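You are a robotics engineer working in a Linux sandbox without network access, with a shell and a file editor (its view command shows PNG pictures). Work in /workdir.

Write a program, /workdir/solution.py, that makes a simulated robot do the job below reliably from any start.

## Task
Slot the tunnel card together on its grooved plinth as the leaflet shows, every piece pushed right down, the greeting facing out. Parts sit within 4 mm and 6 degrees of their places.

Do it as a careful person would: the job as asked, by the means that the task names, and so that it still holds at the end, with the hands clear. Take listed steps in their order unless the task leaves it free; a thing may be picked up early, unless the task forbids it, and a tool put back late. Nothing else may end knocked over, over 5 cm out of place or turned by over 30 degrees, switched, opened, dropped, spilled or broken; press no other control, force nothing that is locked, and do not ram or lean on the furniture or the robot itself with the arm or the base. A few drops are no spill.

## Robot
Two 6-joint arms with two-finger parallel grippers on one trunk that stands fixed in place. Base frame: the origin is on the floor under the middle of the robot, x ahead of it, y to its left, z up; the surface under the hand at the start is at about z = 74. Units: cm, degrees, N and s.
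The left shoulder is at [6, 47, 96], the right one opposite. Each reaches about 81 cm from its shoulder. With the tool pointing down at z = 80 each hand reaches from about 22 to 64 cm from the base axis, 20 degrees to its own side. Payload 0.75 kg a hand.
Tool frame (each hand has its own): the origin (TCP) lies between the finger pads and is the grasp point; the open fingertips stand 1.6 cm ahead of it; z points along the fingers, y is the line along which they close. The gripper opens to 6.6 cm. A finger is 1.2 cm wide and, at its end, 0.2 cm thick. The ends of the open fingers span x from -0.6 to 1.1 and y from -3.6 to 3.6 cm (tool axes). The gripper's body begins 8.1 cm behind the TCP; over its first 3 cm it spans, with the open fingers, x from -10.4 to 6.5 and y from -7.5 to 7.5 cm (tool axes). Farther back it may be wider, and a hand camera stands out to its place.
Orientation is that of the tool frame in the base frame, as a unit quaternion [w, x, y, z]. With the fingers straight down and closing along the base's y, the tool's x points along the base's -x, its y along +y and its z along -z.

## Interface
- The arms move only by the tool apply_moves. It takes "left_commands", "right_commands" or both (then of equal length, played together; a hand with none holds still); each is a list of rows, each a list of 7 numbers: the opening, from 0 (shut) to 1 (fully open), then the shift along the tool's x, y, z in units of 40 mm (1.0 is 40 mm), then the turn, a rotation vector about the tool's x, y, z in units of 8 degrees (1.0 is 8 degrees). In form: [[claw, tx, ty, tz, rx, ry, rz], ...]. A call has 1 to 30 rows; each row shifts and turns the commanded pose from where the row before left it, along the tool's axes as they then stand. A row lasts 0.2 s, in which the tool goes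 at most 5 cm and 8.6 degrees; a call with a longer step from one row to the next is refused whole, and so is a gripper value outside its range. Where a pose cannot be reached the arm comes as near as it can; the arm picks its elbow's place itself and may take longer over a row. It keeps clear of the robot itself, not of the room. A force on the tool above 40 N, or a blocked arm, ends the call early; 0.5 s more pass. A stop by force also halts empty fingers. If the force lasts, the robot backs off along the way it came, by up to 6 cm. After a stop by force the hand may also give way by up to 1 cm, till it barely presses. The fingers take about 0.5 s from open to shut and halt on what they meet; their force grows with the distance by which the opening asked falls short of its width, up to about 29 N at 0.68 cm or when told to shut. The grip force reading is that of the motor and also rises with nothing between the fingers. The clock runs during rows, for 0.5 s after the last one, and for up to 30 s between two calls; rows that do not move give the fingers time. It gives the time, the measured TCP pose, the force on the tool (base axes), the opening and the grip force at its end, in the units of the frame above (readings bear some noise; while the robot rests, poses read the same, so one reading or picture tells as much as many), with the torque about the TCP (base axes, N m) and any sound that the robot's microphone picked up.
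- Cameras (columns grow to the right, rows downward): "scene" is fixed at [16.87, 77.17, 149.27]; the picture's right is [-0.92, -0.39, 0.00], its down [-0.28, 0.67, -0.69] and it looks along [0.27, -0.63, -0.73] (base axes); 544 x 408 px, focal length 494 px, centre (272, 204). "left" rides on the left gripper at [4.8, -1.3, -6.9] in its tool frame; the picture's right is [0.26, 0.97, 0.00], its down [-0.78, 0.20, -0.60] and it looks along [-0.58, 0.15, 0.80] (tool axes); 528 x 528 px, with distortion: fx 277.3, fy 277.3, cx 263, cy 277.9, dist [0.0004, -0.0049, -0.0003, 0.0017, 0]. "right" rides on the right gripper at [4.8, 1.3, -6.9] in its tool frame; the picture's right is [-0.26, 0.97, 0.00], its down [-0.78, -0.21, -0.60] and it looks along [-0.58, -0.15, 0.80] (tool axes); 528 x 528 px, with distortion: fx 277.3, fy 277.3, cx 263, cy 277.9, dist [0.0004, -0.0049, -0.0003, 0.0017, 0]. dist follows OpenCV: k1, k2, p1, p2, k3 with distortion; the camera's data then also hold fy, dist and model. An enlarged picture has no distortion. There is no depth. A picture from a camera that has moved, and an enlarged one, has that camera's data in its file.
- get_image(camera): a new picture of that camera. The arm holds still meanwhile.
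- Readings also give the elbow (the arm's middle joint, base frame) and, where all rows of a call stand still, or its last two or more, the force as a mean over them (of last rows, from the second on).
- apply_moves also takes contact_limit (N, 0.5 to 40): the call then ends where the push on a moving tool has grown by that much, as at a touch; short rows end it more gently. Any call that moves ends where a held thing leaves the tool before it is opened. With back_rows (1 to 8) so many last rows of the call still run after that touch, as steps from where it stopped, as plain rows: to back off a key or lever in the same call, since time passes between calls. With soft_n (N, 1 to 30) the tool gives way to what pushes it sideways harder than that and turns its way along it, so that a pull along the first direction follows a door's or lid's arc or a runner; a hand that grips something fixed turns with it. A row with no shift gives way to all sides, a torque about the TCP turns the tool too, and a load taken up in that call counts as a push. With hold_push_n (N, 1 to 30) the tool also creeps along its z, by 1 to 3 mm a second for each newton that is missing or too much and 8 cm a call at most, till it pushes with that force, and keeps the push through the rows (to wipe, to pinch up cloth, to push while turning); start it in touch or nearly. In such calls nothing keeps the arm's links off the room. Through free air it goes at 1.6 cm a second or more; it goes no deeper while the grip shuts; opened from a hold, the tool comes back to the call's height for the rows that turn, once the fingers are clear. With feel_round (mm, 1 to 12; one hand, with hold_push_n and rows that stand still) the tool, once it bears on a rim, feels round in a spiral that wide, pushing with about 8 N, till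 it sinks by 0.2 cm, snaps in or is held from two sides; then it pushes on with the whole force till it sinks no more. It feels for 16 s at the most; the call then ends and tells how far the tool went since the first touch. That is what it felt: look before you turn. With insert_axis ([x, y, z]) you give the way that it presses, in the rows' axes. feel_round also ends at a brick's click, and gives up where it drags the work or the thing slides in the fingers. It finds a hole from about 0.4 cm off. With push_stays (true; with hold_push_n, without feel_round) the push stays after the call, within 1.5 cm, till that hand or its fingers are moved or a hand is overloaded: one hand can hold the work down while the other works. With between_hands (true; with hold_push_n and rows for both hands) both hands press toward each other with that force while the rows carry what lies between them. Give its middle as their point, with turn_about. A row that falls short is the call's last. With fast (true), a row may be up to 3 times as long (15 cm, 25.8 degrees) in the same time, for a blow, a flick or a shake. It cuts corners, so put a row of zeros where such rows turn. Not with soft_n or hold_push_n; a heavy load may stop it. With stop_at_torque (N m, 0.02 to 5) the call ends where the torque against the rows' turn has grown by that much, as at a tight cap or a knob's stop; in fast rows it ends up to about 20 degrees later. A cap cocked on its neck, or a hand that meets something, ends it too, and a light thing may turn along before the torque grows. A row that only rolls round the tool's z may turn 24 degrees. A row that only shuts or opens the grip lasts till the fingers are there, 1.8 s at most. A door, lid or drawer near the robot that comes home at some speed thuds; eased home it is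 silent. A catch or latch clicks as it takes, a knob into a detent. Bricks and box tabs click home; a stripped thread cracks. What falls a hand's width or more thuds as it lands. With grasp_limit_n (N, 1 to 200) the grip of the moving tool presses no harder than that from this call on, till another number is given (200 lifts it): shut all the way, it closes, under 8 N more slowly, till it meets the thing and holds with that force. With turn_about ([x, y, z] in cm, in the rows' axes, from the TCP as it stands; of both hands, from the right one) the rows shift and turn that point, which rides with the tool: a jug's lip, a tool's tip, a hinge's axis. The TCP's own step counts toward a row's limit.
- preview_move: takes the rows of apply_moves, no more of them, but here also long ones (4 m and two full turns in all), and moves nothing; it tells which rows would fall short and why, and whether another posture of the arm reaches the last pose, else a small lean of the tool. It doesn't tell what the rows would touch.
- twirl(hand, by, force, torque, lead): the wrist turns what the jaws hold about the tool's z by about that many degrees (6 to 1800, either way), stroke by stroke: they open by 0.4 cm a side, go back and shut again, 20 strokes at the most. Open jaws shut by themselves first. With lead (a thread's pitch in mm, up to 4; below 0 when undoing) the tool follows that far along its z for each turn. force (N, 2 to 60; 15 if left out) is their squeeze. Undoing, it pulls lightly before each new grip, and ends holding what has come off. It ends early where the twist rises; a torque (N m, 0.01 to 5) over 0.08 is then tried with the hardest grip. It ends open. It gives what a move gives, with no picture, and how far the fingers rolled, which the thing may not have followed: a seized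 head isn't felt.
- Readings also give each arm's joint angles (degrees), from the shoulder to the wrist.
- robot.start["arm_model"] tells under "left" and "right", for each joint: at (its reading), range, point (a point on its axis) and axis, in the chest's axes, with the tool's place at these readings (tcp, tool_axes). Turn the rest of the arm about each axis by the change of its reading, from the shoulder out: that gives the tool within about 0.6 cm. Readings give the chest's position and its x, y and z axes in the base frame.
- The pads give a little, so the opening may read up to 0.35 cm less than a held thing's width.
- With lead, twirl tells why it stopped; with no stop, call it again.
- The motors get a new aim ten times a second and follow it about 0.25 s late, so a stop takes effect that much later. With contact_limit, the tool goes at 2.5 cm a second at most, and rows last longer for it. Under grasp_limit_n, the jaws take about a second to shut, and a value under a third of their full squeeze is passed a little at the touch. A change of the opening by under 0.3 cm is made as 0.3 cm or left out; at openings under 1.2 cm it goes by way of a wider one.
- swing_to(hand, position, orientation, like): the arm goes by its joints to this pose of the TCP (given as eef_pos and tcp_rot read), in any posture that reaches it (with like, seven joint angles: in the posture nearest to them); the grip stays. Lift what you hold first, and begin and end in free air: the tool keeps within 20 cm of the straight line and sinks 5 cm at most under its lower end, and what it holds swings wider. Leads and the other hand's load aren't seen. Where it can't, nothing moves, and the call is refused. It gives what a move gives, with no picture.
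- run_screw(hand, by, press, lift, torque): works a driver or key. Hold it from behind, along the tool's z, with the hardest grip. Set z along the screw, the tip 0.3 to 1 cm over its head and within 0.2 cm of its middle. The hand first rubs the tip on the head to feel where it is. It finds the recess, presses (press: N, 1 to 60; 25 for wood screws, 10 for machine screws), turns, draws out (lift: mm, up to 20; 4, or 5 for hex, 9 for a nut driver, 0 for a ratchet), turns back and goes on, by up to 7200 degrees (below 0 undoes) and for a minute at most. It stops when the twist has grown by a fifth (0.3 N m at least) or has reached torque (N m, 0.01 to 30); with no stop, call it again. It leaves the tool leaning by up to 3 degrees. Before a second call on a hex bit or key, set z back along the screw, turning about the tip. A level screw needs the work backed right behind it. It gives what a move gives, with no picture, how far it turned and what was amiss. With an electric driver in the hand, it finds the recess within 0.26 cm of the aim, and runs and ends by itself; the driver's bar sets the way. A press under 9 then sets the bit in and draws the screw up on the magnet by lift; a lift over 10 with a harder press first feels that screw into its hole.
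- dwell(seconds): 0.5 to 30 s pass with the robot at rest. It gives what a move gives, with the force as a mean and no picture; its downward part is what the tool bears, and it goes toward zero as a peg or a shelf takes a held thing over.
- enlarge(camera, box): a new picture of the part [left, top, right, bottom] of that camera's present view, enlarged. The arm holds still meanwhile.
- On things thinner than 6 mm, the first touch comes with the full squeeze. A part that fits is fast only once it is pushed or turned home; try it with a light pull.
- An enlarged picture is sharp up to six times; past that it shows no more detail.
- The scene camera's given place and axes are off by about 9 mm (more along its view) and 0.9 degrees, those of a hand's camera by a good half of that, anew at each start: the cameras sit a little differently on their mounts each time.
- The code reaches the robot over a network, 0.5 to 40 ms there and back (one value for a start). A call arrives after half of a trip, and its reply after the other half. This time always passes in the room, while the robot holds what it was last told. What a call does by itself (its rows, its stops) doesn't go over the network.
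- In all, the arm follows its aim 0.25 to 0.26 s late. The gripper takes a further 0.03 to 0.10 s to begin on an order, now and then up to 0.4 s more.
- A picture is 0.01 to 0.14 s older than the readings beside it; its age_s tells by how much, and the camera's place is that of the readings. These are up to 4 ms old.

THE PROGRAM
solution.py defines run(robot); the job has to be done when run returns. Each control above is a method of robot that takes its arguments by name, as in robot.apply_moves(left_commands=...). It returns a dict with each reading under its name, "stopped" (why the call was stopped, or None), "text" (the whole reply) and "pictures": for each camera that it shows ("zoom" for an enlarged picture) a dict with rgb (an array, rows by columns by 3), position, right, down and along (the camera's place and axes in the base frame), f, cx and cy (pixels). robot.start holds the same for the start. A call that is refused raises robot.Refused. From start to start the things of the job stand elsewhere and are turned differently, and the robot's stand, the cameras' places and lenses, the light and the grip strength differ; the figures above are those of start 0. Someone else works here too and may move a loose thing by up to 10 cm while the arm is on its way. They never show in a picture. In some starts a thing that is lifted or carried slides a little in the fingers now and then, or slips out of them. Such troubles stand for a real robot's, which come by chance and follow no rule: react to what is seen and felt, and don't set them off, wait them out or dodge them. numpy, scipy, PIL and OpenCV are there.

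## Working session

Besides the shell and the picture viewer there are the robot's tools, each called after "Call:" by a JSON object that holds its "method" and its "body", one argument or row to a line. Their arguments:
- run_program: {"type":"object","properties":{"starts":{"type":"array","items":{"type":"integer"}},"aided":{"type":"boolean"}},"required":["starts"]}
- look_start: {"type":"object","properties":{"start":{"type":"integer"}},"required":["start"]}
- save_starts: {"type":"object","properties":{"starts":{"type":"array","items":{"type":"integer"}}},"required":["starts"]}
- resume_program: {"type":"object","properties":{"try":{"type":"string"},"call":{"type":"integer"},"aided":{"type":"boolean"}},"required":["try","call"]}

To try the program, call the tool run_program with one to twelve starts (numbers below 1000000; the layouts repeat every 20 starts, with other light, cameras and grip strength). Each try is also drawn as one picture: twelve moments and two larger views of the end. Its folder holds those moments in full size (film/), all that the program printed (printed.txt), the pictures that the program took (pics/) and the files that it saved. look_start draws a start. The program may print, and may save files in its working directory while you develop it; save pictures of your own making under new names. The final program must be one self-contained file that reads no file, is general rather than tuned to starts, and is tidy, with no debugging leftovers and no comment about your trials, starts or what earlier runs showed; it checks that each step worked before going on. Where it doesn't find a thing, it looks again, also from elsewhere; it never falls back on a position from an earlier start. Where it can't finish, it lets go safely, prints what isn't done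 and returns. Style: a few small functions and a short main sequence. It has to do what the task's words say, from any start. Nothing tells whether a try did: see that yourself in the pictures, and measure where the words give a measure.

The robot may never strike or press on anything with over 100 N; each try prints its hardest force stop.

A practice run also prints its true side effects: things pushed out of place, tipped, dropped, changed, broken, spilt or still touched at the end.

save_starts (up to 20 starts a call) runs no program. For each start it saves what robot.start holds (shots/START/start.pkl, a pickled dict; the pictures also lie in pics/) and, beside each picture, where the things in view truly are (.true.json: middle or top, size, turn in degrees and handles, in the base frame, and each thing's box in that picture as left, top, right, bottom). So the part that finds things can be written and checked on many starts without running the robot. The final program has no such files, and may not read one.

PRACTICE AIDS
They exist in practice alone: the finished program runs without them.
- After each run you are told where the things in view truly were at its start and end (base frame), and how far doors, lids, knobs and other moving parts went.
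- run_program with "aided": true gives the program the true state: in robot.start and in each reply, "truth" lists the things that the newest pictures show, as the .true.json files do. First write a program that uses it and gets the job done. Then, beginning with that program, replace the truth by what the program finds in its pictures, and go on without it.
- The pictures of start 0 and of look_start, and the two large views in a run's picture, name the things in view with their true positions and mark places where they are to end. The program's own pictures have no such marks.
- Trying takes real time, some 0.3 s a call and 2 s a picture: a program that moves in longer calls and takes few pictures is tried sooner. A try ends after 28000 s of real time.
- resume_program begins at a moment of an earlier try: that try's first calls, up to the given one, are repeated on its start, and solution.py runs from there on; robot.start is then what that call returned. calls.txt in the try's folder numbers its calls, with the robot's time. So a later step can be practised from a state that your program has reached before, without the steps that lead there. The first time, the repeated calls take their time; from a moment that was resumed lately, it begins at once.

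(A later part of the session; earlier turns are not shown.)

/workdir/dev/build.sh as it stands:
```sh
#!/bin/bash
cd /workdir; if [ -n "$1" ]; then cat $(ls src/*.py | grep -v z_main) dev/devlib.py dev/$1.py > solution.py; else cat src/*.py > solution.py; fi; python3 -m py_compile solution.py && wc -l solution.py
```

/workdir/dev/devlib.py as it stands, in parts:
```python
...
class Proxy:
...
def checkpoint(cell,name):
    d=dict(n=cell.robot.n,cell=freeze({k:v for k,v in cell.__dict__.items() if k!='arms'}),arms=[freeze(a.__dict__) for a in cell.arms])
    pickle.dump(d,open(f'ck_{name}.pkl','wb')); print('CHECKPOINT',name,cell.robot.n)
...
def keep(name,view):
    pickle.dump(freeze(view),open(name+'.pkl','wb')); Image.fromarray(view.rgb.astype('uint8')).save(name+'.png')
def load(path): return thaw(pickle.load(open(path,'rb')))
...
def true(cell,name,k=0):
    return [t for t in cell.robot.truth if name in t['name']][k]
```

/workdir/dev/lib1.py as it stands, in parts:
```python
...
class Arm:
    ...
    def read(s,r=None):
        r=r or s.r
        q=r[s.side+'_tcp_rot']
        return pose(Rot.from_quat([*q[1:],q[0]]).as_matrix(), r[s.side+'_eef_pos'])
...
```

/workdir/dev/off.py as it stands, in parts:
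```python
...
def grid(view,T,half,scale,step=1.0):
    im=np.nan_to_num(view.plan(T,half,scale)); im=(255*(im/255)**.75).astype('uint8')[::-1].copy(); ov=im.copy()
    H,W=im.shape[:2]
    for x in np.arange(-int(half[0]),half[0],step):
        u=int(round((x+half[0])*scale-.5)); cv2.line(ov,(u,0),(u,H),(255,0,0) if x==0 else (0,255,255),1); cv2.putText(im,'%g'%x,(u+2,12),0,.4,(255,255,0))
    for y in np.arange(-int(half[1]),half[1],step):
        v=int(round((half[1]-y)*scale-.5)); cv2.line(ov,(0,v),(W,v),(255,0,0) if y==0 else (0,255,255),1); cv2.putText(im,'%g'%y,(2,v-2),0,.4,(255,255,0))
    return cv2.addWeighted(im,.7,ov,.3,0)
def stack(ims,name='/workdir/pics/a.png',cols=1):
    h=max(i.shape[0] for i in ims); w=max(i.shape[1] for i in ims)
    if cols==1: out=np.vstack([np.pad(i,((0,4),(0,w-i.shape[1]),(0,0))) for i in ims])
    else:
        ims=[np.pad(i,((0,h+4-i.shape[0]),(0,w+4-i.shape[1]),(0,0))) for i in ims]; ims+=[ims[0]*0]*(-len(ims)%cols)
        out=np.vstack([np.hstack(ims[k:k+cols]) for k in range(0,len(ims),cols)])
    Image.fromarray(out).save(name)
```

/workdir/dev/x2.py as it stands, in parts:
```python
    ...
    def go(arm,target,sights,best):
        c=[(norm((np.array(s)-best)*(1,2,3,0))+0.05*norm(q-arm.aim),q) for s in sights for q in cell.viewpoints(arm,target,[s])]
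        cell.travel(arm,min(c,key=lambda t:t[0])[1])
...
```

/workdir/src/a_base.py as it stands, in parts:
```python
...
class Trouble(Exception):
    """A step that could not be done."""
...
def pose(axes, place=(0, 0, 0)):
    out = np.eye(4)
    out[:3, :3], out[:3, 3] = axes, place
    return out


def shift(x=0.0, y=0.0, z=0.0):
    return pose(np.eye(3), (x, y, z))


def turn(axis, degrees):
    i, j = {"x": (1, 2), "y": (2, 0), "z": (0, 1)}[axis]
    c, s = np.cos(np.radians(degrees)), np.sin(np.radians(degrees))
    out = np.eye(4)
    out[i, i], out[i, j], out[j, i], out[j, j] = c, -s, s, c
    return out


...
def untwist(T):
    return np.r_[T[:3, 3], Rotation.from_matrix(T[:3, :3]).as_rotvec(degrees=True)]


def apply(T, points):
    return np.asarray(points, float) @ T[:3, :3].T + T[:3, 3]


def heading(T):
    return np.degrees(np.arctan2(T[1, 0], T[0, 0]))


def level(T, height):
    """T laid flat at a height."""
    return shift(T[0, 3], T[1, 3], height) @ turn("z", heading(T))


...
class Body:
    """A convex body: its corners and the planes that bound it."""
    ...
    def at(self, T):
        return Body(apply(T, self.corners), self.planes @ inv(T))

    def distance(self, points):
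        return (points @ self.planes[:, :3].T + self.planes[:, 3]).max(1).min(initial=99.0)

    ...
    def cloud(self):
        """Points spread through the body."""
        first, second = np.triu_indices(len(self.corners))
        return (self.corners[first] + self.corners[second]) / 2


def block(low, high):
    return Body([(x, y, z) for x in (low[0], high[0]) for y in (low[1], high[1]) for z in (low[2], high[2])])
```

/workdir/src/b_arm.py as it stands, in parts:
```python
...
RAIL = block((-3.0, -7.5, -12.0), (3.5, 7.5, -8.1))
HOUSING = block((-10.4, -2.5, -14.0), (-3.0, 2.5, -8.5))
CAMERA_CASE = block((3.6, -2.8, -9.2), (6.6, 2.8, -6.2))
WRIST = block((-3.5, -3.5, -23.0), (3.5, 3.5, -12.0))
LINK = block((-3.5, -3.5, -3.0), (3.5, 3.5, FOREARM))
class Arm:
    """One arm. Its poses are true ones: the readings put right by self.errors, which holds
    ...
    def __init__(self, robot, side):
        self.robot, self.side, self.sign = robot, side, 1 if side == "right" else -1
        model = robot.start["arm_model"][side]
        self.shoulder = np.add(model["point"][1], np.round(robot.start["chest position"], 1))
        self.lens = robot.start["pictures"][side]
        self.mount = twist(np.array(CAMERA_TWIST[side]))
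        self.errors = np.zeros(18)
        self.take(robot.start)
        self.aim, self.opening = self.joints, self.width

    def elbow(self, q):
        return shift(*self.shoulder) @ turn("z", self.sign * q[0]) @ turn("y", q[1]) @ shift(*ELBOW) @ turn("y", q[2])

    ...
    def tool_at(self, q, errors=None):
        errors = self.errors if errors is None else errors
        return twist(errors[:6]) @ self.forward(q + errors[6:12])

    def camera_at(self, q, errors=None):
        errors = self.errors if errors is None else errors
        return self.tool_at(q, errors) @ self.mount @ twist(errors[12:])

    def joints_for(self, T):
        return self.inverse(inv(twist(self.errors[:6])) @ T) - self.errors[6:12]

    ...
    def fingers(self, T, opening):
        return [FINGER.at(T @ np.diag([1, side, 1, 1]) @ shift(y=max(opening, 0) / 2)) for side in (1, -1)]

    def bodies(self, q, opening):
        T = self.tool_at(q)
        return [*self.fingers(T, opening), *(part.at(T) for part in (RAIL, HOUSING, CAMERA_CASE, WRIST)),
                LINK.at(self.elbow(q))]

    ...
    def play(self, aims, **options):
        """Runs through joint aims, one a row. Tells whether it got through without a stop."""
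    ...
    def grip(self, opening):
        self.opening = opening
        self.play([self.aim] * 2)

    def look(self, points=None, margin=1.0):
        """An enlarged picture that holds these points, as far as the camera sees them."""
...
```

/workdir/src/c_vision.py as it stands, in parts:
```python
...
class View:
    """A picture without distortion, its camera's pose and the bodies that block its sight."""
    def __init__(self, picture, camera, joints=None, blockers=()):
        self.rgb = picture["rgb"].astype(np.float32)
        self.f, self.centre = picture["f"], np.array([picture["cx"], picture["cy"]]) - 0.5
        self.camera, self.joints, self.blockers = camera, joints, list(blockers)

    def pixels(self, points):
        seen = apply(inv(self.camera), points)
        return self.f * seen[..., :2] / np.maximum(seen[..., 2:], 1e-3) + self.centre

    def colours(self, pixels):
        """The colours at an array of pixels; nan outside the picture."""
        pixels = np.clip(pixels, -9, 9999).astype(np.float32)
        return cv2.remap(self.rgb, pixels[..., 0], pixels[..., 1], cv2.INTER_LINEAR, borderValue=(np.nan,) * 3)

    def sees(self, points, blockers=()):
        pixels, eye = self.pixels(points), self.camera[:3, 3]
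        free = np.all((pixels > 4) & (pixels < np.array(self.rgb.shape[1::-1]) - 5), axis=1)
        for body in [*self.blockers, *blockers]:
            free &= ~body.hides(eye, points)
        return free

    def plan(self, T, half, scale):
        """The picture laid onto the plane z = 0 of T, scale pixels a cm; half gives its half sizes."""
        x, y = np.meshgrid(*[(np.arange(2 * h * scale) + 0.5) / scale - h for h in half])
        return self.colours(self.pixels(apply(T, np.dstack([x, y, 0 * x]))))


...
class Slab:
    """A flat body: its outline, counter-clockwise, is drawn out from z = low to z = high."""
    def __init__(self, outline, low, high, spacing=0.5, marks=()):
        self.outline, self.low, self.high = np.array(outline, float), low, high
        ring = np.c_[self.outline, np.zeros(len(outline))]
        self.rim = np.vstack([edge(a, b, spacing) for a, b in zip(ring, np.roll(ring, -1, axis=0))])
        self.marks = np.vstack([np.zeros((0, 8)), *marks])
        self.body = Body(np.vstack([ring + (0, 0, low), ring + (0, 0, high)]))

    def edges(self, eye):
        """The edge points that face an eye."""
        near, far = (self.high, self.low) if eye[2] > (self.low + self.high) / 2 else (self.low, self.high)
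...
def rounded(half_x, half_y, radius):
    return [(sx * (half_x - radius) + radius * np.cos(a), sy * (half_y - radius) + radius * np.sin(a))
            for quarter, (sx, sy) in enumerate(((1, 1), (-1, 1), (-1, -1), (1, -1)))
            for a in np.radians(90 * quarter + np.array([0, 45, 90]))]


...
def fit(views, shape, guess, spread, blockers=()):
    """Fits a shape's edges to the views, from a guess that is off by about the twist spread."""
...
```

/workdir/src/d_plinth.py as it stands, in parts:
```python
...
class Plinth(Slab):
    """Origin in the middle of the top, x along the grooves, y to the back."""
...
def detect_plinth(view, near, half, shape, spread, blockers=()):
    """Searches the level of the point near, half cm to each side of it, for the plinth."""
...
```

```bash
cd /workdir; cat > dev/t5.py <<'E'
exec(open('/workdir/dev/off.py').read())
R='/workdir/runs/012_start3/'
H=pickle.load(open('/workdir/dev/holders.pkl','rb')); STAND=turn('x',90); ims=[]
for name,cw,ch in [('green',6.5,11.2),('yellow',6.5,11.2),('purple',6.5,11.2),('strip',5,3.4),('plaque',3.6,3.6),('blue',.7,3)]:
    hs=Slab(rounded(cw+.72,.8,.3),0,1.1,.25); cs=Slab([(-cw,0),(cw,0),(cw,ch),(-cw,ch)],-.1,.1,.3)
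    for k in range(3):
        v=load(R+f'{name}{k}.pkl'); T=level(H[name],75.1)
        F=fit([v],hs,T,(.15,.15,.15,.3,.3,.3),[block((-cw,-.3,0),(cw,.3,ch)).at(T)])
        out=f'{name} {F.share:.2f} {F.least:.2f} {untwist(inv(T)@F.pose)}'
        if name!='blue':
            C=fit([v],cs,F.pose@STAND,(.1,.05,.05,2,.4,.2),[hs.body.at(F.pose)]); out+=f' {C.share:.2f} {C.least:.2f} {untwist(inv(F.pose@STAND)@C.pose)}'
            if (name,k) in (('yellow',0),('purple',0)): ims.append(grid(v,C.pose@shift(5.3*(-1 if name=='yellow' else 1),10.4,.1),(2,1.5),200,.2))
        elif k!=1: ims.append(grid(v,F.pose@STAND@shift(0,3.5,.1),(2.8,2.8),150,.5))
        print(out)
stack(ims,cols=2)
E
time python3 dev/t5.py
```

```text
green 0.97 0.84 [ 0.   -0.11 -0.01  0.25 -0.02  0.03] 0.84 0.63 [-0.    0.02 -0.02  2.16  0.08 -0.07]
green 0.92 0.69 [ 0.02 -0.22  0.03  0.01 -0.03  0.01] 0.99 0.94 [-0.06  0.01 -0.11  2.92 -0.09  0.02]
green 0.97 0.80 [ 0.01 -0.19  0.01  0.24 -0.07 -0.03] 0.66 0.44 [-0.03  0.04 -0.04  2.41  0.06 -0.11]
yellow 0.56 0.39 [-0.01  0.15  0.   -0.01  0.05 -0.05] 0.64 0.34 [ 0.02  0.    0.02  0.08 -0.02  0.02]
yellow 0.88 0.56 [ 0.01 -0.01 -0.01 -0.   -0.    0.01] 0.94 0.85 [ 0.01  0.01 -0.08 -0.24 -0.03 -0.15]
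yellow 0.94 0.77 [ 0.06 -0.02  0.04  0.11 -0.01 -0.08] 0.64 0.47 [-0.04  0.02 -0.04 -0.62  0.09 -0.17]
purple 0.90 0.82 [-0.01 -0.    0.01  0.28 -0.03  0.04] 0.71 0.48 [-0.   -0.04 -0.05  2.27  0.05 -0.06]
purple 0.91 0.72 [ 0.01 -0.03  0.01  0.   -0.   -0.01] 0.79 0.48 [ 0.1   0.   -0.13  3.07 -0.11 -0.03]
purple 0.97 0.80 [-0.01 -0.01  0.02  0.34 -0.04 -0.  ] 0.80 0.52 [ 0.   -0.   -0.07  2.63  0.26 -0.06]
strip 0.95 0.69 [-0.01 -0.03 -0.05  0.32 -0.    0.01] 0.94 0.64 [-0.    0.04 -0.02 -1.13 -0.03  0.  ]
strip 0.70 0.48 [ 0.07 -0.11  0.04  0.02 -0.02  0.01] 0.97 0.80 [-0.06  0.   -0.06 -0.86  0.01  0.  ]
strip 0.96 0.80 [ 0.05 -0.11 -0.05  0.24 -0.02 -0.04] 0.89 0.55 [-0.02  0.02 -0.04 -1.24  0.01 -0.01]
plaque 0.92 0.75 [-0.01  0.07 -0.03  0.34  0.02 -0.03] 0.73 0.59 [ 0.    0.05 -0.01 -1.21  0.02  0.01]
plaque 0.61 0.36 [-0.01  0.01 -0.    0.01 -0.    0.02] 0.85 0.37 [ 0.06  0.   -0.04 -1.07 -0.11 -0.01]
plaque 0.94 0.72 [ 0.    0.06  0.    0.27 -0.01 -0.04] 0.72 0.40 [-0.01  0.02 -0.02 -1.27 -0.08 -0.  ]
blue 0.59 0.24 [ 0.   -0.01 -0.    0.1   0.01 -0.01]
blue 0.47 0.17 [ 0.2   0.21 -0.07 -0.01  0.05  0.  ]
blue 0.67 0.24 [ 0.01 -0.01 -0.03  0.12 -0.01  0.01]
real	0m4.082s
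user	0m4.554s
sys	0m0.349s
```

View /workdir/pics/a.png

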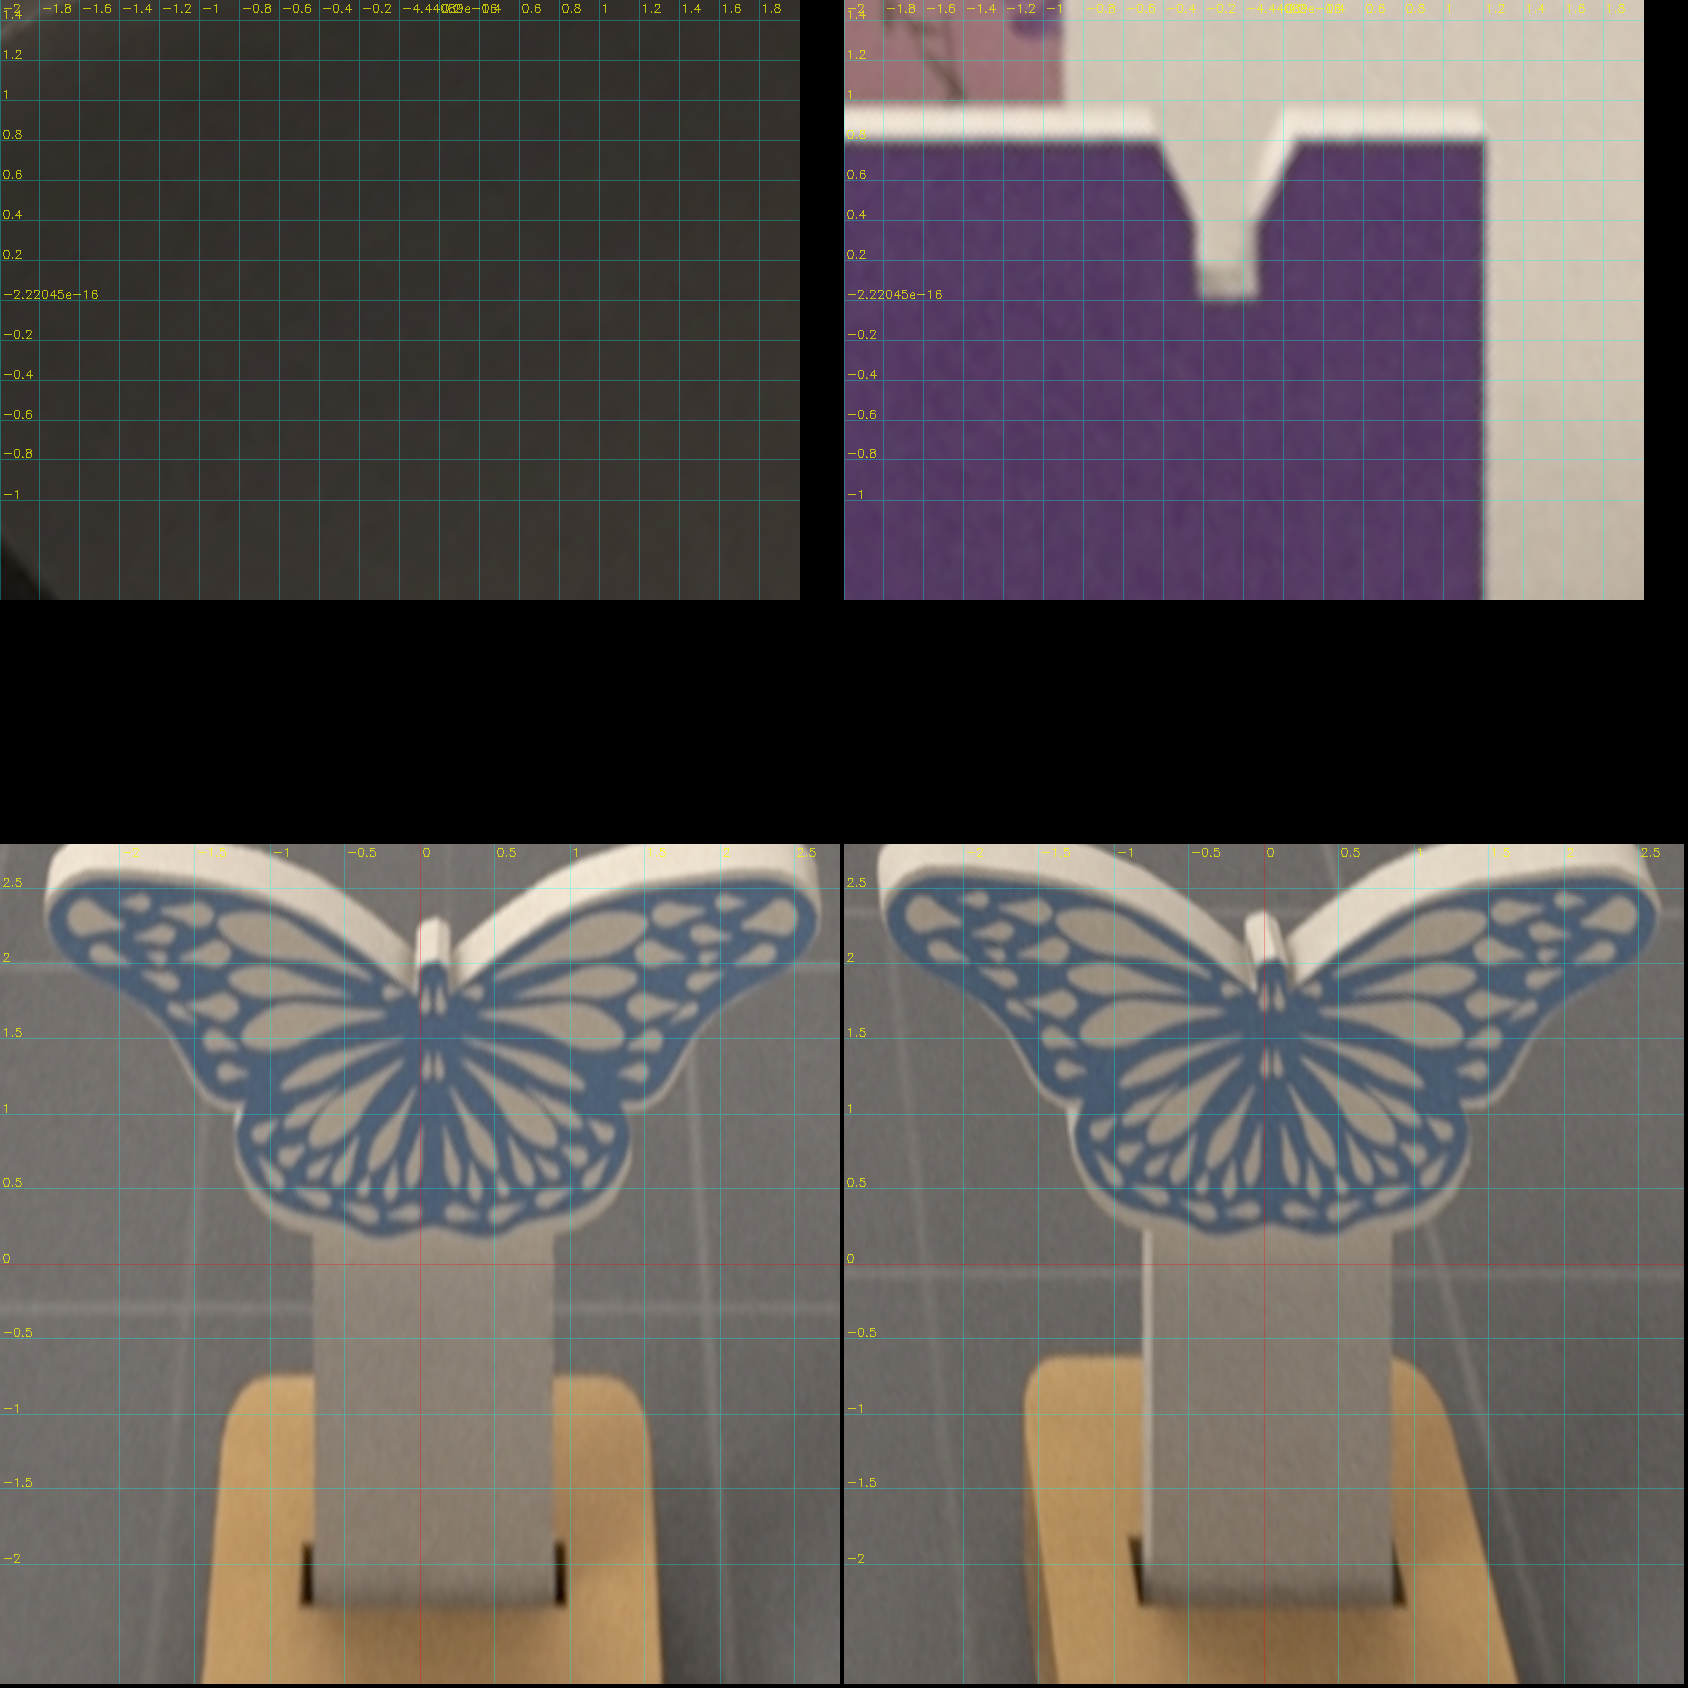

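```bash
cd /workdir; cat > src/e_pieces.py <<'E'


# ---------------------------------------------------------------- the pieces and their holders

HALF_CARD, HOLDER_HEIGHT, GROOVE_DEPTH = 0.1, 1.1, 1.2
NOTCH_X, NOTCH_DEPTH = 5.14, 0.8
UPRIGHT = turn("x", 90)


def mirrored(right_half):
    return [*right_half, *((-x, y) for x, y in reversed(right_half))]


class Kind(Slab):
    """A cut of card. Origin in the middle of its lower edge, x to the right, y up, z to the front."""

    def __init__(self, right_half, spacing, face, grips):
        super().__init__(mirrored(right_half), -HALF_CARD, HALF_CARD, spacing)
        self.foot, self.height = max(x for x, y in right_half if y == 0), max(y for _, y in right_half)
        self.holder = Slab(rounded(self.foot + 0.72, 0.8, 0.3), 0, HOLDER_HEIGHT, spacing)
        self.face = np.array([(x, y, HALF_CARD) for x, y in mirrored(face)])
        self.grips = grips


KINDS = {
    "panel": Kind([(6.5, 0), (6.5, 11.2), (5.49, 11.2), (5.29, 10.8), (5.29, 10.4), (4.99, 10.4), (4.99, 10.8),
                   (4.79, 11.2)], 0.35,
                  face=[*itertools.product(np.arange(0.2, 4.5, 0.4), (10.3, 10.7)),
                        *itertools.product((5.7, 6.1), np.arange(5, 10, 0.4))],
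                  grips=[(5.0, 9.2), (3.3, 9.7)]),
    "strip": Kind([(5, 0), (5, 3.4)], 0.25, face=list(itertools.product(np.arange(0.2, 4.8, 0.4), (2, 2.8))),
                  grips=[(0, 2.0), (1.5, 2.0), (3, 2.0)]),
    "butterfly": Kind([(0.8, 0), (0.8, 3.62), (1.0, 3.68), (1.25, 3.9), (1.35, 4.2), (1.3, 4.42), (1.5, 4.47),
                       (1.65, 4.65), (1.85, 5.0), (2.15, 5.27), (2.45, 5.45), (2.58, 5.68), (2.5, 5.9), (2.25, 6.0),
                       (1.6, 5.98), (1.0, 5.8), (0.55, 5.52), (0.15, 5.2), (0.1, 5.4)], 0.15,
                      face=list(itertools.product(np.arange(0.05, 1.2, 0.12), np.arange(4, 5.2, 0.12))),
                      grips=[(0.9, 4.7), (0.6, 4.5)]),
    "plaque": Kind([(3.6, 0), (3.6, 3.6)], 0.2, face=list(itertools.product(np.arange(0.2, 3.4, 0.4), (3.1, 3.4))),
                   grips=[(0, 2.3), (1.2, 2.3), (2.4, 2.3)]),
}

# In the leaflet's order: name, cut, colour as log ratios of red and blue to green, groove.
PIECES = {
    "yellow back panel": ("panel", (0.15, -0.7), 0),
    "purple frame": ("panel", (0.6, 0.9), 1),
    "green frame": ("panel", (-0.2, -0.7), 2),
    "pink frame": ("panel", (0.4, 0.0), 3),
    "white frame": ("panel", (0.0, -0.05), 4),
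    "left strip": ("strip", (0.15, 0.25), None),
    "right strip": ("strip", (0.15, 0.25), None),
    "orange butterfly": ("butterfly", (0.35, -0.5), 5),
    "blue butterfly": ("butterfly", (-0.2, 0.1), 6),
    "greeting plaque": ("plaque", (0.05, -0.15), 7),
}

# The holders of the project board, from its middle: x to the right, y to the back.
BOARD_HALF = np.array([40.0, 14.0])
HOLDERS = [("panel", -31.8, 10), ("panel", -31.8, 0.5), ("panel", -31.8, -9), ("panel", 31.8, 10),
           ("panel", 31.8, 0.5), ("strip", -16.8, 5), ("strip", -16.8, -4.5), ("plaque", 16.8, 3),
           ("butterfly", 17, -9), ("butterfly", 29, -9)]


class Piece:
    """A piece, its holder's pose, its pose while it is loose, and its seat in the plinth's frame."""

    def __init__(self, name, holder):
        cut, _, self.groove = PIECES[name]
        self.name, self.kind, self.holder = name, KINDS[cut], holder
        self.pose, self.state = holder @ UPRIGHT, "waiting"
        if self.groove is None:
            height = KINDS["panel"].height - GROOVE_DEPTH - 2 * NOTCH_DEPTH
            x = -NOTCH_X if name.startswith("left") else NOTCH_X
            self.seat = shift(x, Plinth.grooves[2][1], height) @ turn("z", 90) @ UPRIGHT
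        else:
            self.seat = shift(*Plinth.grooves[self.groove][:2], -GROOVE_DEPTH) @ UPRIGHT
E
cat > src/f_cell.py <<'E'


# ---------------------------------------------------------------- the work place

BOARD_TOP, PLINTH_TOP = 75.1, 77.5
HOME = np.array([25.0, -15, 95, 0, 95, 25])
OPEN, SIGHT = 6.0, 20.0
BARE_PLINTH = Plinth()


class Cell:
    """The arms and what is known of the things round them."""

    def __init__(self, robot):
        self.robot = robot
        self.arms = [Arm(robot, "left"), Arm(robot, "right")]
        self.plinth = self.board = None
        self.pieces = []

    def other(self, arm):
        return self.arms[arm is self.arms[0]]

    def things(self, without=()):
        """The shapes and poses of what stands on the board."""
        things = [] if self.plinth is None or "plinth" in without else [(BARE_PLINTH, self.plinth)]
        for piece in self.pieces:
            things.append((piece.kind.holder, piece.holder))
            if piece in without:
                continue
            if piece.state == "seated" and "plinth" not in without:
                things.append((piece.kind, self.plinth @ piece.seat))
            elif piece.state == "waiting":
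                things.append((piece.kind, piece.pose))
        return things

    def blockers(self, arm, without=()):
        """What may hide things from an arm's camera, besides its fingers."""
        other = self.other(arm)
        bodies = other.bodies(other.joints, other.width, laden=False)
        return bodies + [shape.body.at(T) for shape, T in self.things(without) if not any(T is w for w in without)]

    def obstacles(self, arm, without=()):
        """Points on all that an arm must keep clear of; the leaflet stands behind the board."""
        other = self.other(arm)
        points = [body.cloud() for body in other.bodies(other.joints, other.opening)]
        points += [apply(T, shape.skin) for shape, T in self.things(without)]
        along, up = (grid.ravel() for grid in np.meshgrid(np.arange(-40, 41, 4), np.arange(0, 28, 4)))
        board = shift(44, 0, BOARD_TOP) @ turn("z", -90) if self.board is None else self.board
        return np.vstack([*points, apply(board, np.c_[along, BOARD_HALF[1] + 3 + up / 4, up])])

    def clearance(self, arm, q, points, opening=None, laden=True):
        bodies = arm.bodies(q, arm.opening if opening is None else opening, laden)
        floor = BOARD_TOP + (0 if self.pieces else KINDS["panel"].height + 2)
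        return min(min(body.distance(points), body.corners[:, 2].min() - floor) for body in bodies)

    def travel(self, arm, goal):
        """Goes by the joints to the joints goal, higher up where the direct way is not clear."""
        points, start = self.obstacles(arm), arm.aim
        needed = min(1.5, self.clearance(arm, start, points) - 0.2, self.clearance(arm, goal, points) - 0.2)

        def raised(q, height):
            return arm.joints_for(shift(z=height) @ arm.tool_at(q))

        ways = [[raised(start, a), raised(goal, b)] for a, b in ((0, 0), (6, 0), (0, 6), (6, 6), (13, 13))]
        for way in [*ways, [raised(start, 6), HOME, raised(goal, 6)], [raised(start, 13), HOME, raised(goal, 13)]]:
            stops = [start, *way, goal]
            aims = [q for a, b in zip(stops, stops[1:])
                    for q in np.linspace(a, b, 1 + int(abs(b - a).max() / 4 + 0.99))[1:]]
            if all(arm.slack(q) > -4 and self.clearance(arm, q, points) > needed for q in aims):
                if not arm.play(aims + [goal] * 3):
                    raise Trouble(f"the {arm.side} arm was stopped on its way")
                return
        raise Trouble(f"no clear way for the {arm.side} arm")

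    def sighting(self, arm, target, bearing, elevation, distance, roll):
        """The joints that point the camera at a target."""
        camera = (shift(*target) @ turn("z", bearing - 90) @ turn("x", -90 - elevation) @ shift(z=-distance)
                  @ turn("z", roll) @ turn("x", -SIGHT))
        return arm.joints_for(camera @ inv(arm.mount))

    def watch(self, arm, points, bearing, elevation, distance, blockers=()):
        """Brings the camera to where it sees these points, from as near the wished direction as may be."""
        target, options = (points.min(0) + points.max(0)) / 2, []
        for *change, roll in itertools.product((0, -15, 15, -30, 30, -50, 50, -75, 75), (0, -10, 10, 20, 30),
                                               (0, -4, 4, 9), range(0, 360, 30)):
            q = self.sighting(arm, target, *np.add((bearing, elevation, distance), change), roll)
            if arm.slack(q) > 5:
                options.append((norm(np.divide(change, (150, 80, 30))) + abs(q - arm.aim).max() / 1200, q))
        obstacles, best = self.obstacles(arm), (np.inf, None)
        for cost, q in sorted(options, key=lambda option: option[0]):
            if cost > best[0]:
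                break
            view = View(arm.lens, arm.camera_at(q), q, arm.fingers(arm.tool_at(q), arm.opening))
            cost += 1.5 * (1 - view.sees(points, blockers).mean())
            if cost < best[0] and self.clearance(arm, q, obstacles) > 2:
                best = cost, q
        if best[1] is None:
            raise Trouble(f"no place from which the {arm.side} camera sees {target.round()}")
        self.travel(arm, best[1])
E
cat > src/g_calibrate.py <<'E'


# ---------------------------------------------------------------- finding the plinth, and the arms' errors by it

ERROR_SPREAD = np.array([0.5, 0.5, 0.5, 0.3, 0.5, 0.3, 1, 1, 1, 2.5, 2.5, 2.5, 0.35, 0.35, 0.35, 0.5, 0.5, 0.5])
MODEL_NOISE = np.diag(np.array([0.025, 0.025, 0.025, 0.05, 0.05, 0.05]) ** 2)
SURE = 0.55


def patch(middle, half_x, half_y):
    return np.array([np.add(middle, (x, y, 0)) for x in np.linspace(-half_x, half_x, 7)
                     for y in np.linspace(-half_y, half_y, 7)])


def search_plinth(cell, arm):
    """Looks over the table from one place after another till the plinth is seen."""
    for x, y in ((42, 10), (42, -5), (42, 25), (32, 5), (52, 5), (40, -20)):
        near = (x, y, PLINTH_TOP)
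        cell.watch(arm, patch(near, 13, 18), 30 * arm.sign, 60, 36)
        found = detect_plinth(arm.look(), near, 22, BARE_PLINTH, (0.7, 0.7, 1.5, 3, 3, 2))
        if found.least > SURE:
            return level(found.pose, PLINTH_TOP)
    raise Trouble("the plinth was not found")


def solve_errors(sightings, plinth):
    """Fits the errors of the arms and the plinth's place to sightings of the plinth.
    Gives the plinth's pose and by how many deviations each sighting misses."""
    arms = list(dict.fromkeys(arm for arm, *_ in sightings))
    whitening = [np.linalg.cholesky(inv(inv(stiffness) + MODEL_NOISE)).T for *_, stiffness in sightings]

    def misses(v):
        T, errors = shift(*v[:3]) @ turn("z", v[3]), dict(zip(arms, v[4:].reshape(-1, 18)))
        return np.array([W @ untwist(inv(arm.camera_at(q, errors[arm]) @ seen) @ T)
                         for (arm, q, seen, _), W in zip(sightings, whitening)])

    def residuals(v, trust):
        prior = v[4:] / np.tile(ERROR_SPREAD, len(arms))
        return np.r_[(misses(v) * trust[:, None]).ravel(), prior, (v[2] - PLINTH_TOP) / 0.05]

    v, trust = np.r_[plinth[:3, 3], heading(plinth), *(arm.errors for arm in arms)], np.ones(len(sightings))
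    for _ in range(5):
        v = least_squares(residuals, v, method="lm", xtol=1e-3, ftol=1e-3, args=(trust,)).x
        size = norm(misses(v), axis=1)
        trust = 1 / np.sqrt(1 + (size / 4) ** 4)
        if size.max() < 4:
            break
    for arm, errors in zip(arms, v[4:].reshape(-1, 18)):
        arm.errors = errors
    return shift(*v[:3]) @ turn("z", v[3]), size


def varied_viewpoints(cell, arm, count, rng):
    """Views of the plinth in postures that differ as much as may be, in an order that is short to go."""
    obstacles, chosen = cell.obstacles(arm), []
    free = [cell.sighting(arm, cell.plinth[:3, 3], *sight)
            for sight in rng.uniform((-120, 40, 23, 0), (120, 85, 35, 360), (1500, 4))]
    free = np.array([q for q in free if arm.slack(q) > 5 and abs(q[3]) < 110 and abs(q[5]) < 130
                     and cell.clearance(arm, q, obstacles) > 2])
    gaps = norm(free - arm.aim, axis=1)
    for _ in range(count):
        chosen.append(free[gaps.argmax()])
        gaps = np.minimum(gaps, norm((free - chosen[-1]) * (3, 2, 1.5, 1, 1.5, 0.7), axis=1))
    order = [arm.aim]
    while chosen:
        order.append(chosen.pop(np.argmin([abs(q - order[-1]).max() for q in chosen])))
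    return order[1:]


def sight_plinth(cell, arm, rng):
    """Sightings of the plinth by one arm, from all round."""
    sightings = []
    for q in varied_viewpoints(cell, arm, 13, rng):
        cell.travel(arm, q)
        view = arm.look(apply(cell.plinth, BARE_PLINTH.body.corners), 1.0 if len(sightings) > 3 else 3.0)
        found = fit([view], BARE_PLINTH, cell.plinth, (0.3, 0.3, 0.4, 0.7, 0.7, 0.7))
        if found.least < SURE:
            found = detect_plinth(view, cell.plinth[:3, 3], 12, BARE_PLINTH, (0.5, 0.5, 1, 3, 3, 2))
        if found.least > SURE:
            sightings.append((arm, view.joints, inv(view.camera) @ found.pose, found.stiffness))
            cell.plinth, _ = solve_errors(sightings, cell.plinth)
    cell.travel(arm, HOME)
    return sightings


def calibrate(cell):
    """Measures the errors of both arms from many views of the plinth; anew if the views disagree."""
    rng = np.random.default_rng(1)
    for arm in cell.arms:
        arm.grip(OPEN)
        cell.travel(arm, HOME)
    for _ in range(4):
        for arm in cell.arms:
            arm.errors = np.zeros(18)
        cell.plinth = search_plinth(cell, cell.arms[0])
        rounds = [sight_plinth(cell, arm, rng) for arm in cell.arms]
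        if min(map(len, rounds)) >= 9:
            cell.plinth, misses = solve_errors(rounds[0] + rounds[1], cell.plinth)
            print("cal", list(map(len, rounds)), misses.round(1))
            if (misses > 6).sum() <= 2 and max(abs(arm.errors / ERROR_SPREAD).max() for arm in cell.arms) < 4:
                return
    raise Trouble("the arms could not be measured against the plinth")
E
cat > src/h_survey.py <<'E'


# ---------------------------------------------------------------- finding the board and telling the pieces apart

def holder_pattern(scale):
    """Where the board is tan from above, against the rings round the holders."""
    x, y = np.meshgrid(*[(np.arange(2 * h * scale) + 0.5) / scale - h for h in (44, 24)])
    tops, rings = (sum((abs(x - a) < KINDS[cut].foot + 0.72 + more) & (abs(y - b) < 0.8 + more)
                       for cut, a, b in HOLDERS) for more in (0, 1.5))
    return ((1.4 * tops - 0.4 * rings) / tops.sum()).astype(np.float32)


def match_board(views, plinth):
    """The board's pose by its holders, and how well they match."""
    scale, slack = 4, 16
    near = shift(*plinth[:2, 3], BOARD_TOP + HOLDER_HEIGHT) @ turn("z", -90)
    plans = np.log(np.array([view.plan(near, (44 + slack, 24 + slack), scale) for view in views]) + 6)
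    red, green, blue = np.nan_to_num(plans).transpose(3, 0, 1, 2)
    tan = ((red - blue > 0.5) & (green - blue > red - green) & (red - green > 0.15)).max(0).astype(np.float32)
    pattern, hits = holder_pattern(scale), []
    for angle in np.arange(-12, 12.1, 0.5):
        spin = cv2.getRotationMatrix2D((44 * scale - 0.5, 24 * scale - 0.5), -angle, 1)
        score = cv2.matchTemplate(tan, cv2.warpAffine(pattern, spin, pattern.shape[::-1]), cv2.TM_CCORR)
        _, value, _, place = cv2.minMaxLoc(score)
        hits.append((value, angle, place))
    value, angle, place = max(hits)
    return near @ shift(*(np.array(place) / scale - slack), -HOLDER_HEIGHT) @ turn("z", angle), value


def tint(views, points, blockers):
    """The colour of these points as log ratios of red and blue to green, for each view that shows them."""
    for view in views:
        shown = view.sees(points, blockers)
        if shown.sum() >= 8:
            red, green, blue = np.log(view.colours(view.pixels(points[shown])[None])[0] + 6).T
            yield view, shown.sum(), np.median([red - green, blue - green], axis=1)


def name_pieces(views, board):
    """The pieces in the leaflet's order, told apart by cut and colour; None if one is hidden."""
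    holders = [board @ shift(x, y) for _, x, y in HOLDERS]
    cards = [KINDS[cut].body.at(T @ UPRIGHT) for (cut, _, _), T in zip(HOLDERS, holders)]
    ground = apply(board, patch((0, 0, 0), *(BOARD_HALF - 1.5)))
    grey = {view: colour for view, _, colour in tint(views, ground, cards)}
    costs = []
    for (cut, _, _), T, card in zip(HOLDERS, holders, cards):
        seen = list(tint(list(grey), apply(T @ UPRIGHT, KINDS[cut].face), [c for c in cards if c is not card]))
        if not seen:
            return None
        view, _, colour = max(seen, key=lambda s: s[1])
        print(cut, (colour - grey[view]).round(2), end=" ")
        costs.append([norm(colour - grey[view] - wanted) ** 2 + 99 * (cut != c) for c, wanted, _ in PIECES.values()])
    _, order = linear_sum_assignment(np.transpose(costs))
    return [Piece(name, holders[k]) for name, k in zip(PIECES, order)]


def survey(cell):
    """Finds the board and the pieces on it, with more views as long as something is missing."""
    views = []
    for bearing, elevation in ((0, 58), (25, 65), (-25, 50), (0, 45)):
        for arm in cell.arms:
            middle = cell.plinth[:3, 3] + (0, -25 * arm.sign, 2)
            cell.watch(arm, patch(middle, 14, 16), bearing * arm.sign, elevation, 38)
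            views.append(arm.look())
            keep(f"survey{len(views)}", views[-1])
            cell.travel(arm, HOME)
        board, match = match_board(views, cell.plinth)
        pieces = name_pieces(views, board) if match > 0.25 else None
        print("board", untwist(board), match)
        if pieces:
            cell.board, cell.pieces = board, pieces
            return
    raise Trouble("the board with its pieces was not found")
E
python3 - <<'E'
s=open('/workdir/src/c_vision.py').read()
s=s.replace('''        self.body = Body(np.vstack([ring + (0, 0, low), ring + (0, 0, high)]))
''','''        self.body = Body(np.vstack([ring + (0, 0, low), ring + (0, 0, high)]))
        skin = np.vstack([self.rim[:, :3] * size for size in (1, 0.7, 0.4)]) + (0, 0, high)
        self.skin = skin[np.unique(np.round(skin / 0.6), axis=0, return_index=True)[1]]
''')
s=s.replace('self.rgb = picture["rgb"].astype(np.float32)','self.rgb = picture["rgb"]')
s=s.replace('''        return cv2.remap(self.rgb, pixels[..., 0], pixels[..., 1], cv2.INTER_LINEAR, borderValue=(np.nan,) * 3)''','''        return cv2.remap(np.float32(self.rgb), pixels[..., 0], pixels[..., 1], cv2.INTER_LINEAR,
                         borderValue=(np.nan,) * 3)''')
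open('/workdir/src/c_vision.py','w').write(s)
s=open('/workdir/src/b_arm.py').read()
s=s.replace('''    def bodies(self, q, opening):
        T = self.tool_at(q)
        return [*self.fingers(T, opening), *(part.at(T) for part in (RAIL, HOUSING, CAMERA_CASE, WRIST)),
                LINK.at(self.elbow(q))]''','''    def bodies(self, q, opening, laden=True):
        T = self.tool_at(q)
        parts = [RAIL, HOUSING, CAMERA_CASE, WRIST]
        if self.load and laden:
            parts.append(self.load.kind.body.at(self.hold))
        return [*self.fingers(T, opening), *(part.at(T) for part in parts), LINK.at(self.elbow(q))]''')
s=s.replace('''        self.aim, self.opening = self.joints, self.width
''','''        self.aim, self.opening = self.joints, self.width
        self.load = self.hold = None
''')
open('/workdir/src/b_arm.py','w').write(s)
E
cat > dev/x1.py <<'E'
def run(robot):
    t=time.time()
    cell=Cell(Proxy(robot)); calibrate(cell)
    for a in cell.arms: print(a.errors)
    print(cell.plinth[:3,3],heading(cell.plinth),time.time()-t)
    checkpoint(cell,'cal')
    survey(cell); print([(p.name[:5],*(inv(cell.board)@p.holder)[:2,3].round().tolist()) for p in cell.pieces],time.time()-t)
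    checkpoint(cell,'survey')
E
dev/build.sh x1; cat lay.txt | cut -c1-200 | head -24
```

```text
860 solution.py
--- 0
[31.53, 16.2, 108.09] [31.16, -16.89, 106.63] [-0.02, 0.0, 96.01] [ 16.87  77.17 149.27]
   grooved plinth [43.7, 11.2, 76.3] [16.0, 15.0, 2.4] 87.0 0
   yellow back panel [50.7, 45.0, 80.7] [13.0, 0.2, 11.2] -90.0 0
   purple frame [41.3, -18.6, 80.7] [13.0, 0.2, 11.2] -90.0 3
   green frame [31.4, 44.9, 80.7] [13.0, 0.2, 11.2] -90.0 3
   pink frame [50.8, -18.6, 80.7] [13.0, 0.2, 11.2] -90.0 3
   white frame [40.9, 45.0, 80.7] [13.0, 0.2, 11.2] -90.0 3
   slotted strip [45.8, 30.0, 76.8] [10.0, 0.2, 3.4] -90.0 0
   slotted strip [36.3, 30.0, 76.8] [10.0, 0.2, 3.4] -90.0 0
   orange card butterfly [32.0, -15.9, 78.1] [5.1, 0.2, 6.0] -90.0 0
   blue card butterfly [32.0, -3.9, 78.1] [5.1, 0.2, 6.0] -90.0 0
   greeting plaque [44.0, -3.6, 76.9] [7.2, 0.2, 3.6] -90.0 0
   grey project board [40.9, 13.2, 75.1] [80.0, 28.0, 2.2] -90.0 0
--- 1
[28.55, 5.35, 105.38] [36.72, -20.03, 99.53] [0.02, -0.0, 95.99] [ -1.71  75.3  135.99]
   grooved plinth [37.3, 6.7, 76.3] [16.0, 15.0, 2.4] 90.0 0
   yellow back panel [50.9, 40.5, 80.7] [13.0, 0.2, 11.2] -91.0 0
   purple frame [39.6, -22.8, 80.7] [13.0, 0.2, 11.2] -91.0 3
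   green frame [31.6, 41.0, 80.7] [13.0, 0.2, 11.2] -91.0 3
   pink frame [49.1, -23.1, 80.7] [13.0, 0.2, 11.2] -91.0 3
   white frame [41.1, 40.8, 80.7] [13.0, 0.2, 11.2] -91.0 3
   slotted strip [45.5, 25.6, 76.8] [10.0, 0.2, 3.4] -91.0 0
   slotted strip [36.0, 25.9, 76.8] [10.0, 0.2, 3.4] -91.0 0
```

```bash
cd /workdir; python3 - <<'E'
import json,glob
for s in range(20):
    T={}
    for f in glob.glob(f'shots/{s}/pics/*.true.json'):
        for t in json.load(open(f))['things']: T[t['name']]=t
    b=T['grey project board']; p=T.get('grooved plinth'); l=T.get('tunnel card leaflet')
    print(s,b['centre'][:2],b['yaw'],'plinth',p and (p['centre'][:2],p['yaw']),'leaf',l and (l['centre'][:2],l['yaw'],l['size']))
E
```

```text
0 [40.9, 13.2] -90.0 plinth ([43.7, 11.2], 87.0) leaf None
1 [40.1, 9.0] -91.0 plinth ([37.3, 6.7], 90.0) leaf None
2 [36.8, 8.2] -89.0 plinth ([41.8, 6.6], -82.0) leaf ([64.9, -1.5], -84.0, [42.0, 19.3, 26.5])
3 [38.0, 18.5] -90.0 plinth ([33.7, 16.6], -5.0) leaf ([64.0, 17.3], -91.0, [42.0, 19.3, 26.5])
4 [45.8, 4.4] -91.0 plinth ([46.8, 4.4], -91.0) leaf ([75.9, -1.7], -91.0, [42.0, 19.3, 26.5])
5 [41.7, 4.4] -90.0 plinth ([36.1, 3.3], 101.0) leaf ([70.5, -2.9], -83.0, [42.0, 19.3, 26.5])
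6 [37.4, 9.2] -90.0 plinth ([38.4, 9.2], -90.0) leaf ([63.8, 7.3], -93.0, [42.0, 19.3, 26.5])
7 [41.1, 19.3] -91.0 plinth ([40.5, 17.9], 170.0) leaf None
8 [36.8, 13.3] -90.0 plinth ([40.8, 12.0], -173.0) leaf ([64.4, 13.5], -85.0, [42.0, 19.3, 26.5])
9 [37.0, 2.9] -90.0 plinth ([38.0, 2.9], -90.0) leaf ([65.1, 3.2], -85.0, [42.0, 19.3, 26.5])
10 [40.7, 19.4] -91.0 plinth ([45.2, 19.2], -10.0) leaf ([71.6, 13.6], -93.0, [42.0, 19.3, 26.5])
11 [47.4, 13.4] -91.0 plinth ([44.9, 13.4], -9.0) leaf ([77.1, 8.7], -81.0, [42.0, 19.3, 26.5])
12 [36.5, 9.5] -91.0 plinth ([39.9, 9.6], 27.0) leaf ([64.4, 7.8], -95.0, [42.0, 19.3, 26.5])
13 [48.0, 3.5] -90.0 plinth ([45.7, 2.8], 161.0) leaf None
14 [37.0, -1.0] -90.0 plinth ([38.0, -1.0], -90.0) leaf ([67.1, -4.8], -98.0, [42.0, 19.3, 26.5])
15 [43.0, 13.5] -90.0 plinth ([38.4, 13.3], 160.0) leaf ([71.6, 10.5], -95.0, [42.0, 19.3, 26.5])
16 [43.0, -1.5] -90.0 plinth ([41.1, -0.1], -80.0) leaf ([69.6, -5.7], -90.0, [42.0, 19.3, 26.5])
17 [41.3, 3.9] -92.0 plinth ([43.9, 3.4], 43.0) leaf ([71.4, 0.7], -89.0, [42.0, 19.3, 26.5])
18 [46.1, 9.5] -89.0 plinth ([40.7, 8.7], 77.0) leaf None
19 [41.9, 13.8] -91.0 plinth ([38.7, 13.5], 30.0) leaf ([71.3, 13.1], -81.0, [42.0, 19.3, 26.5])
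```

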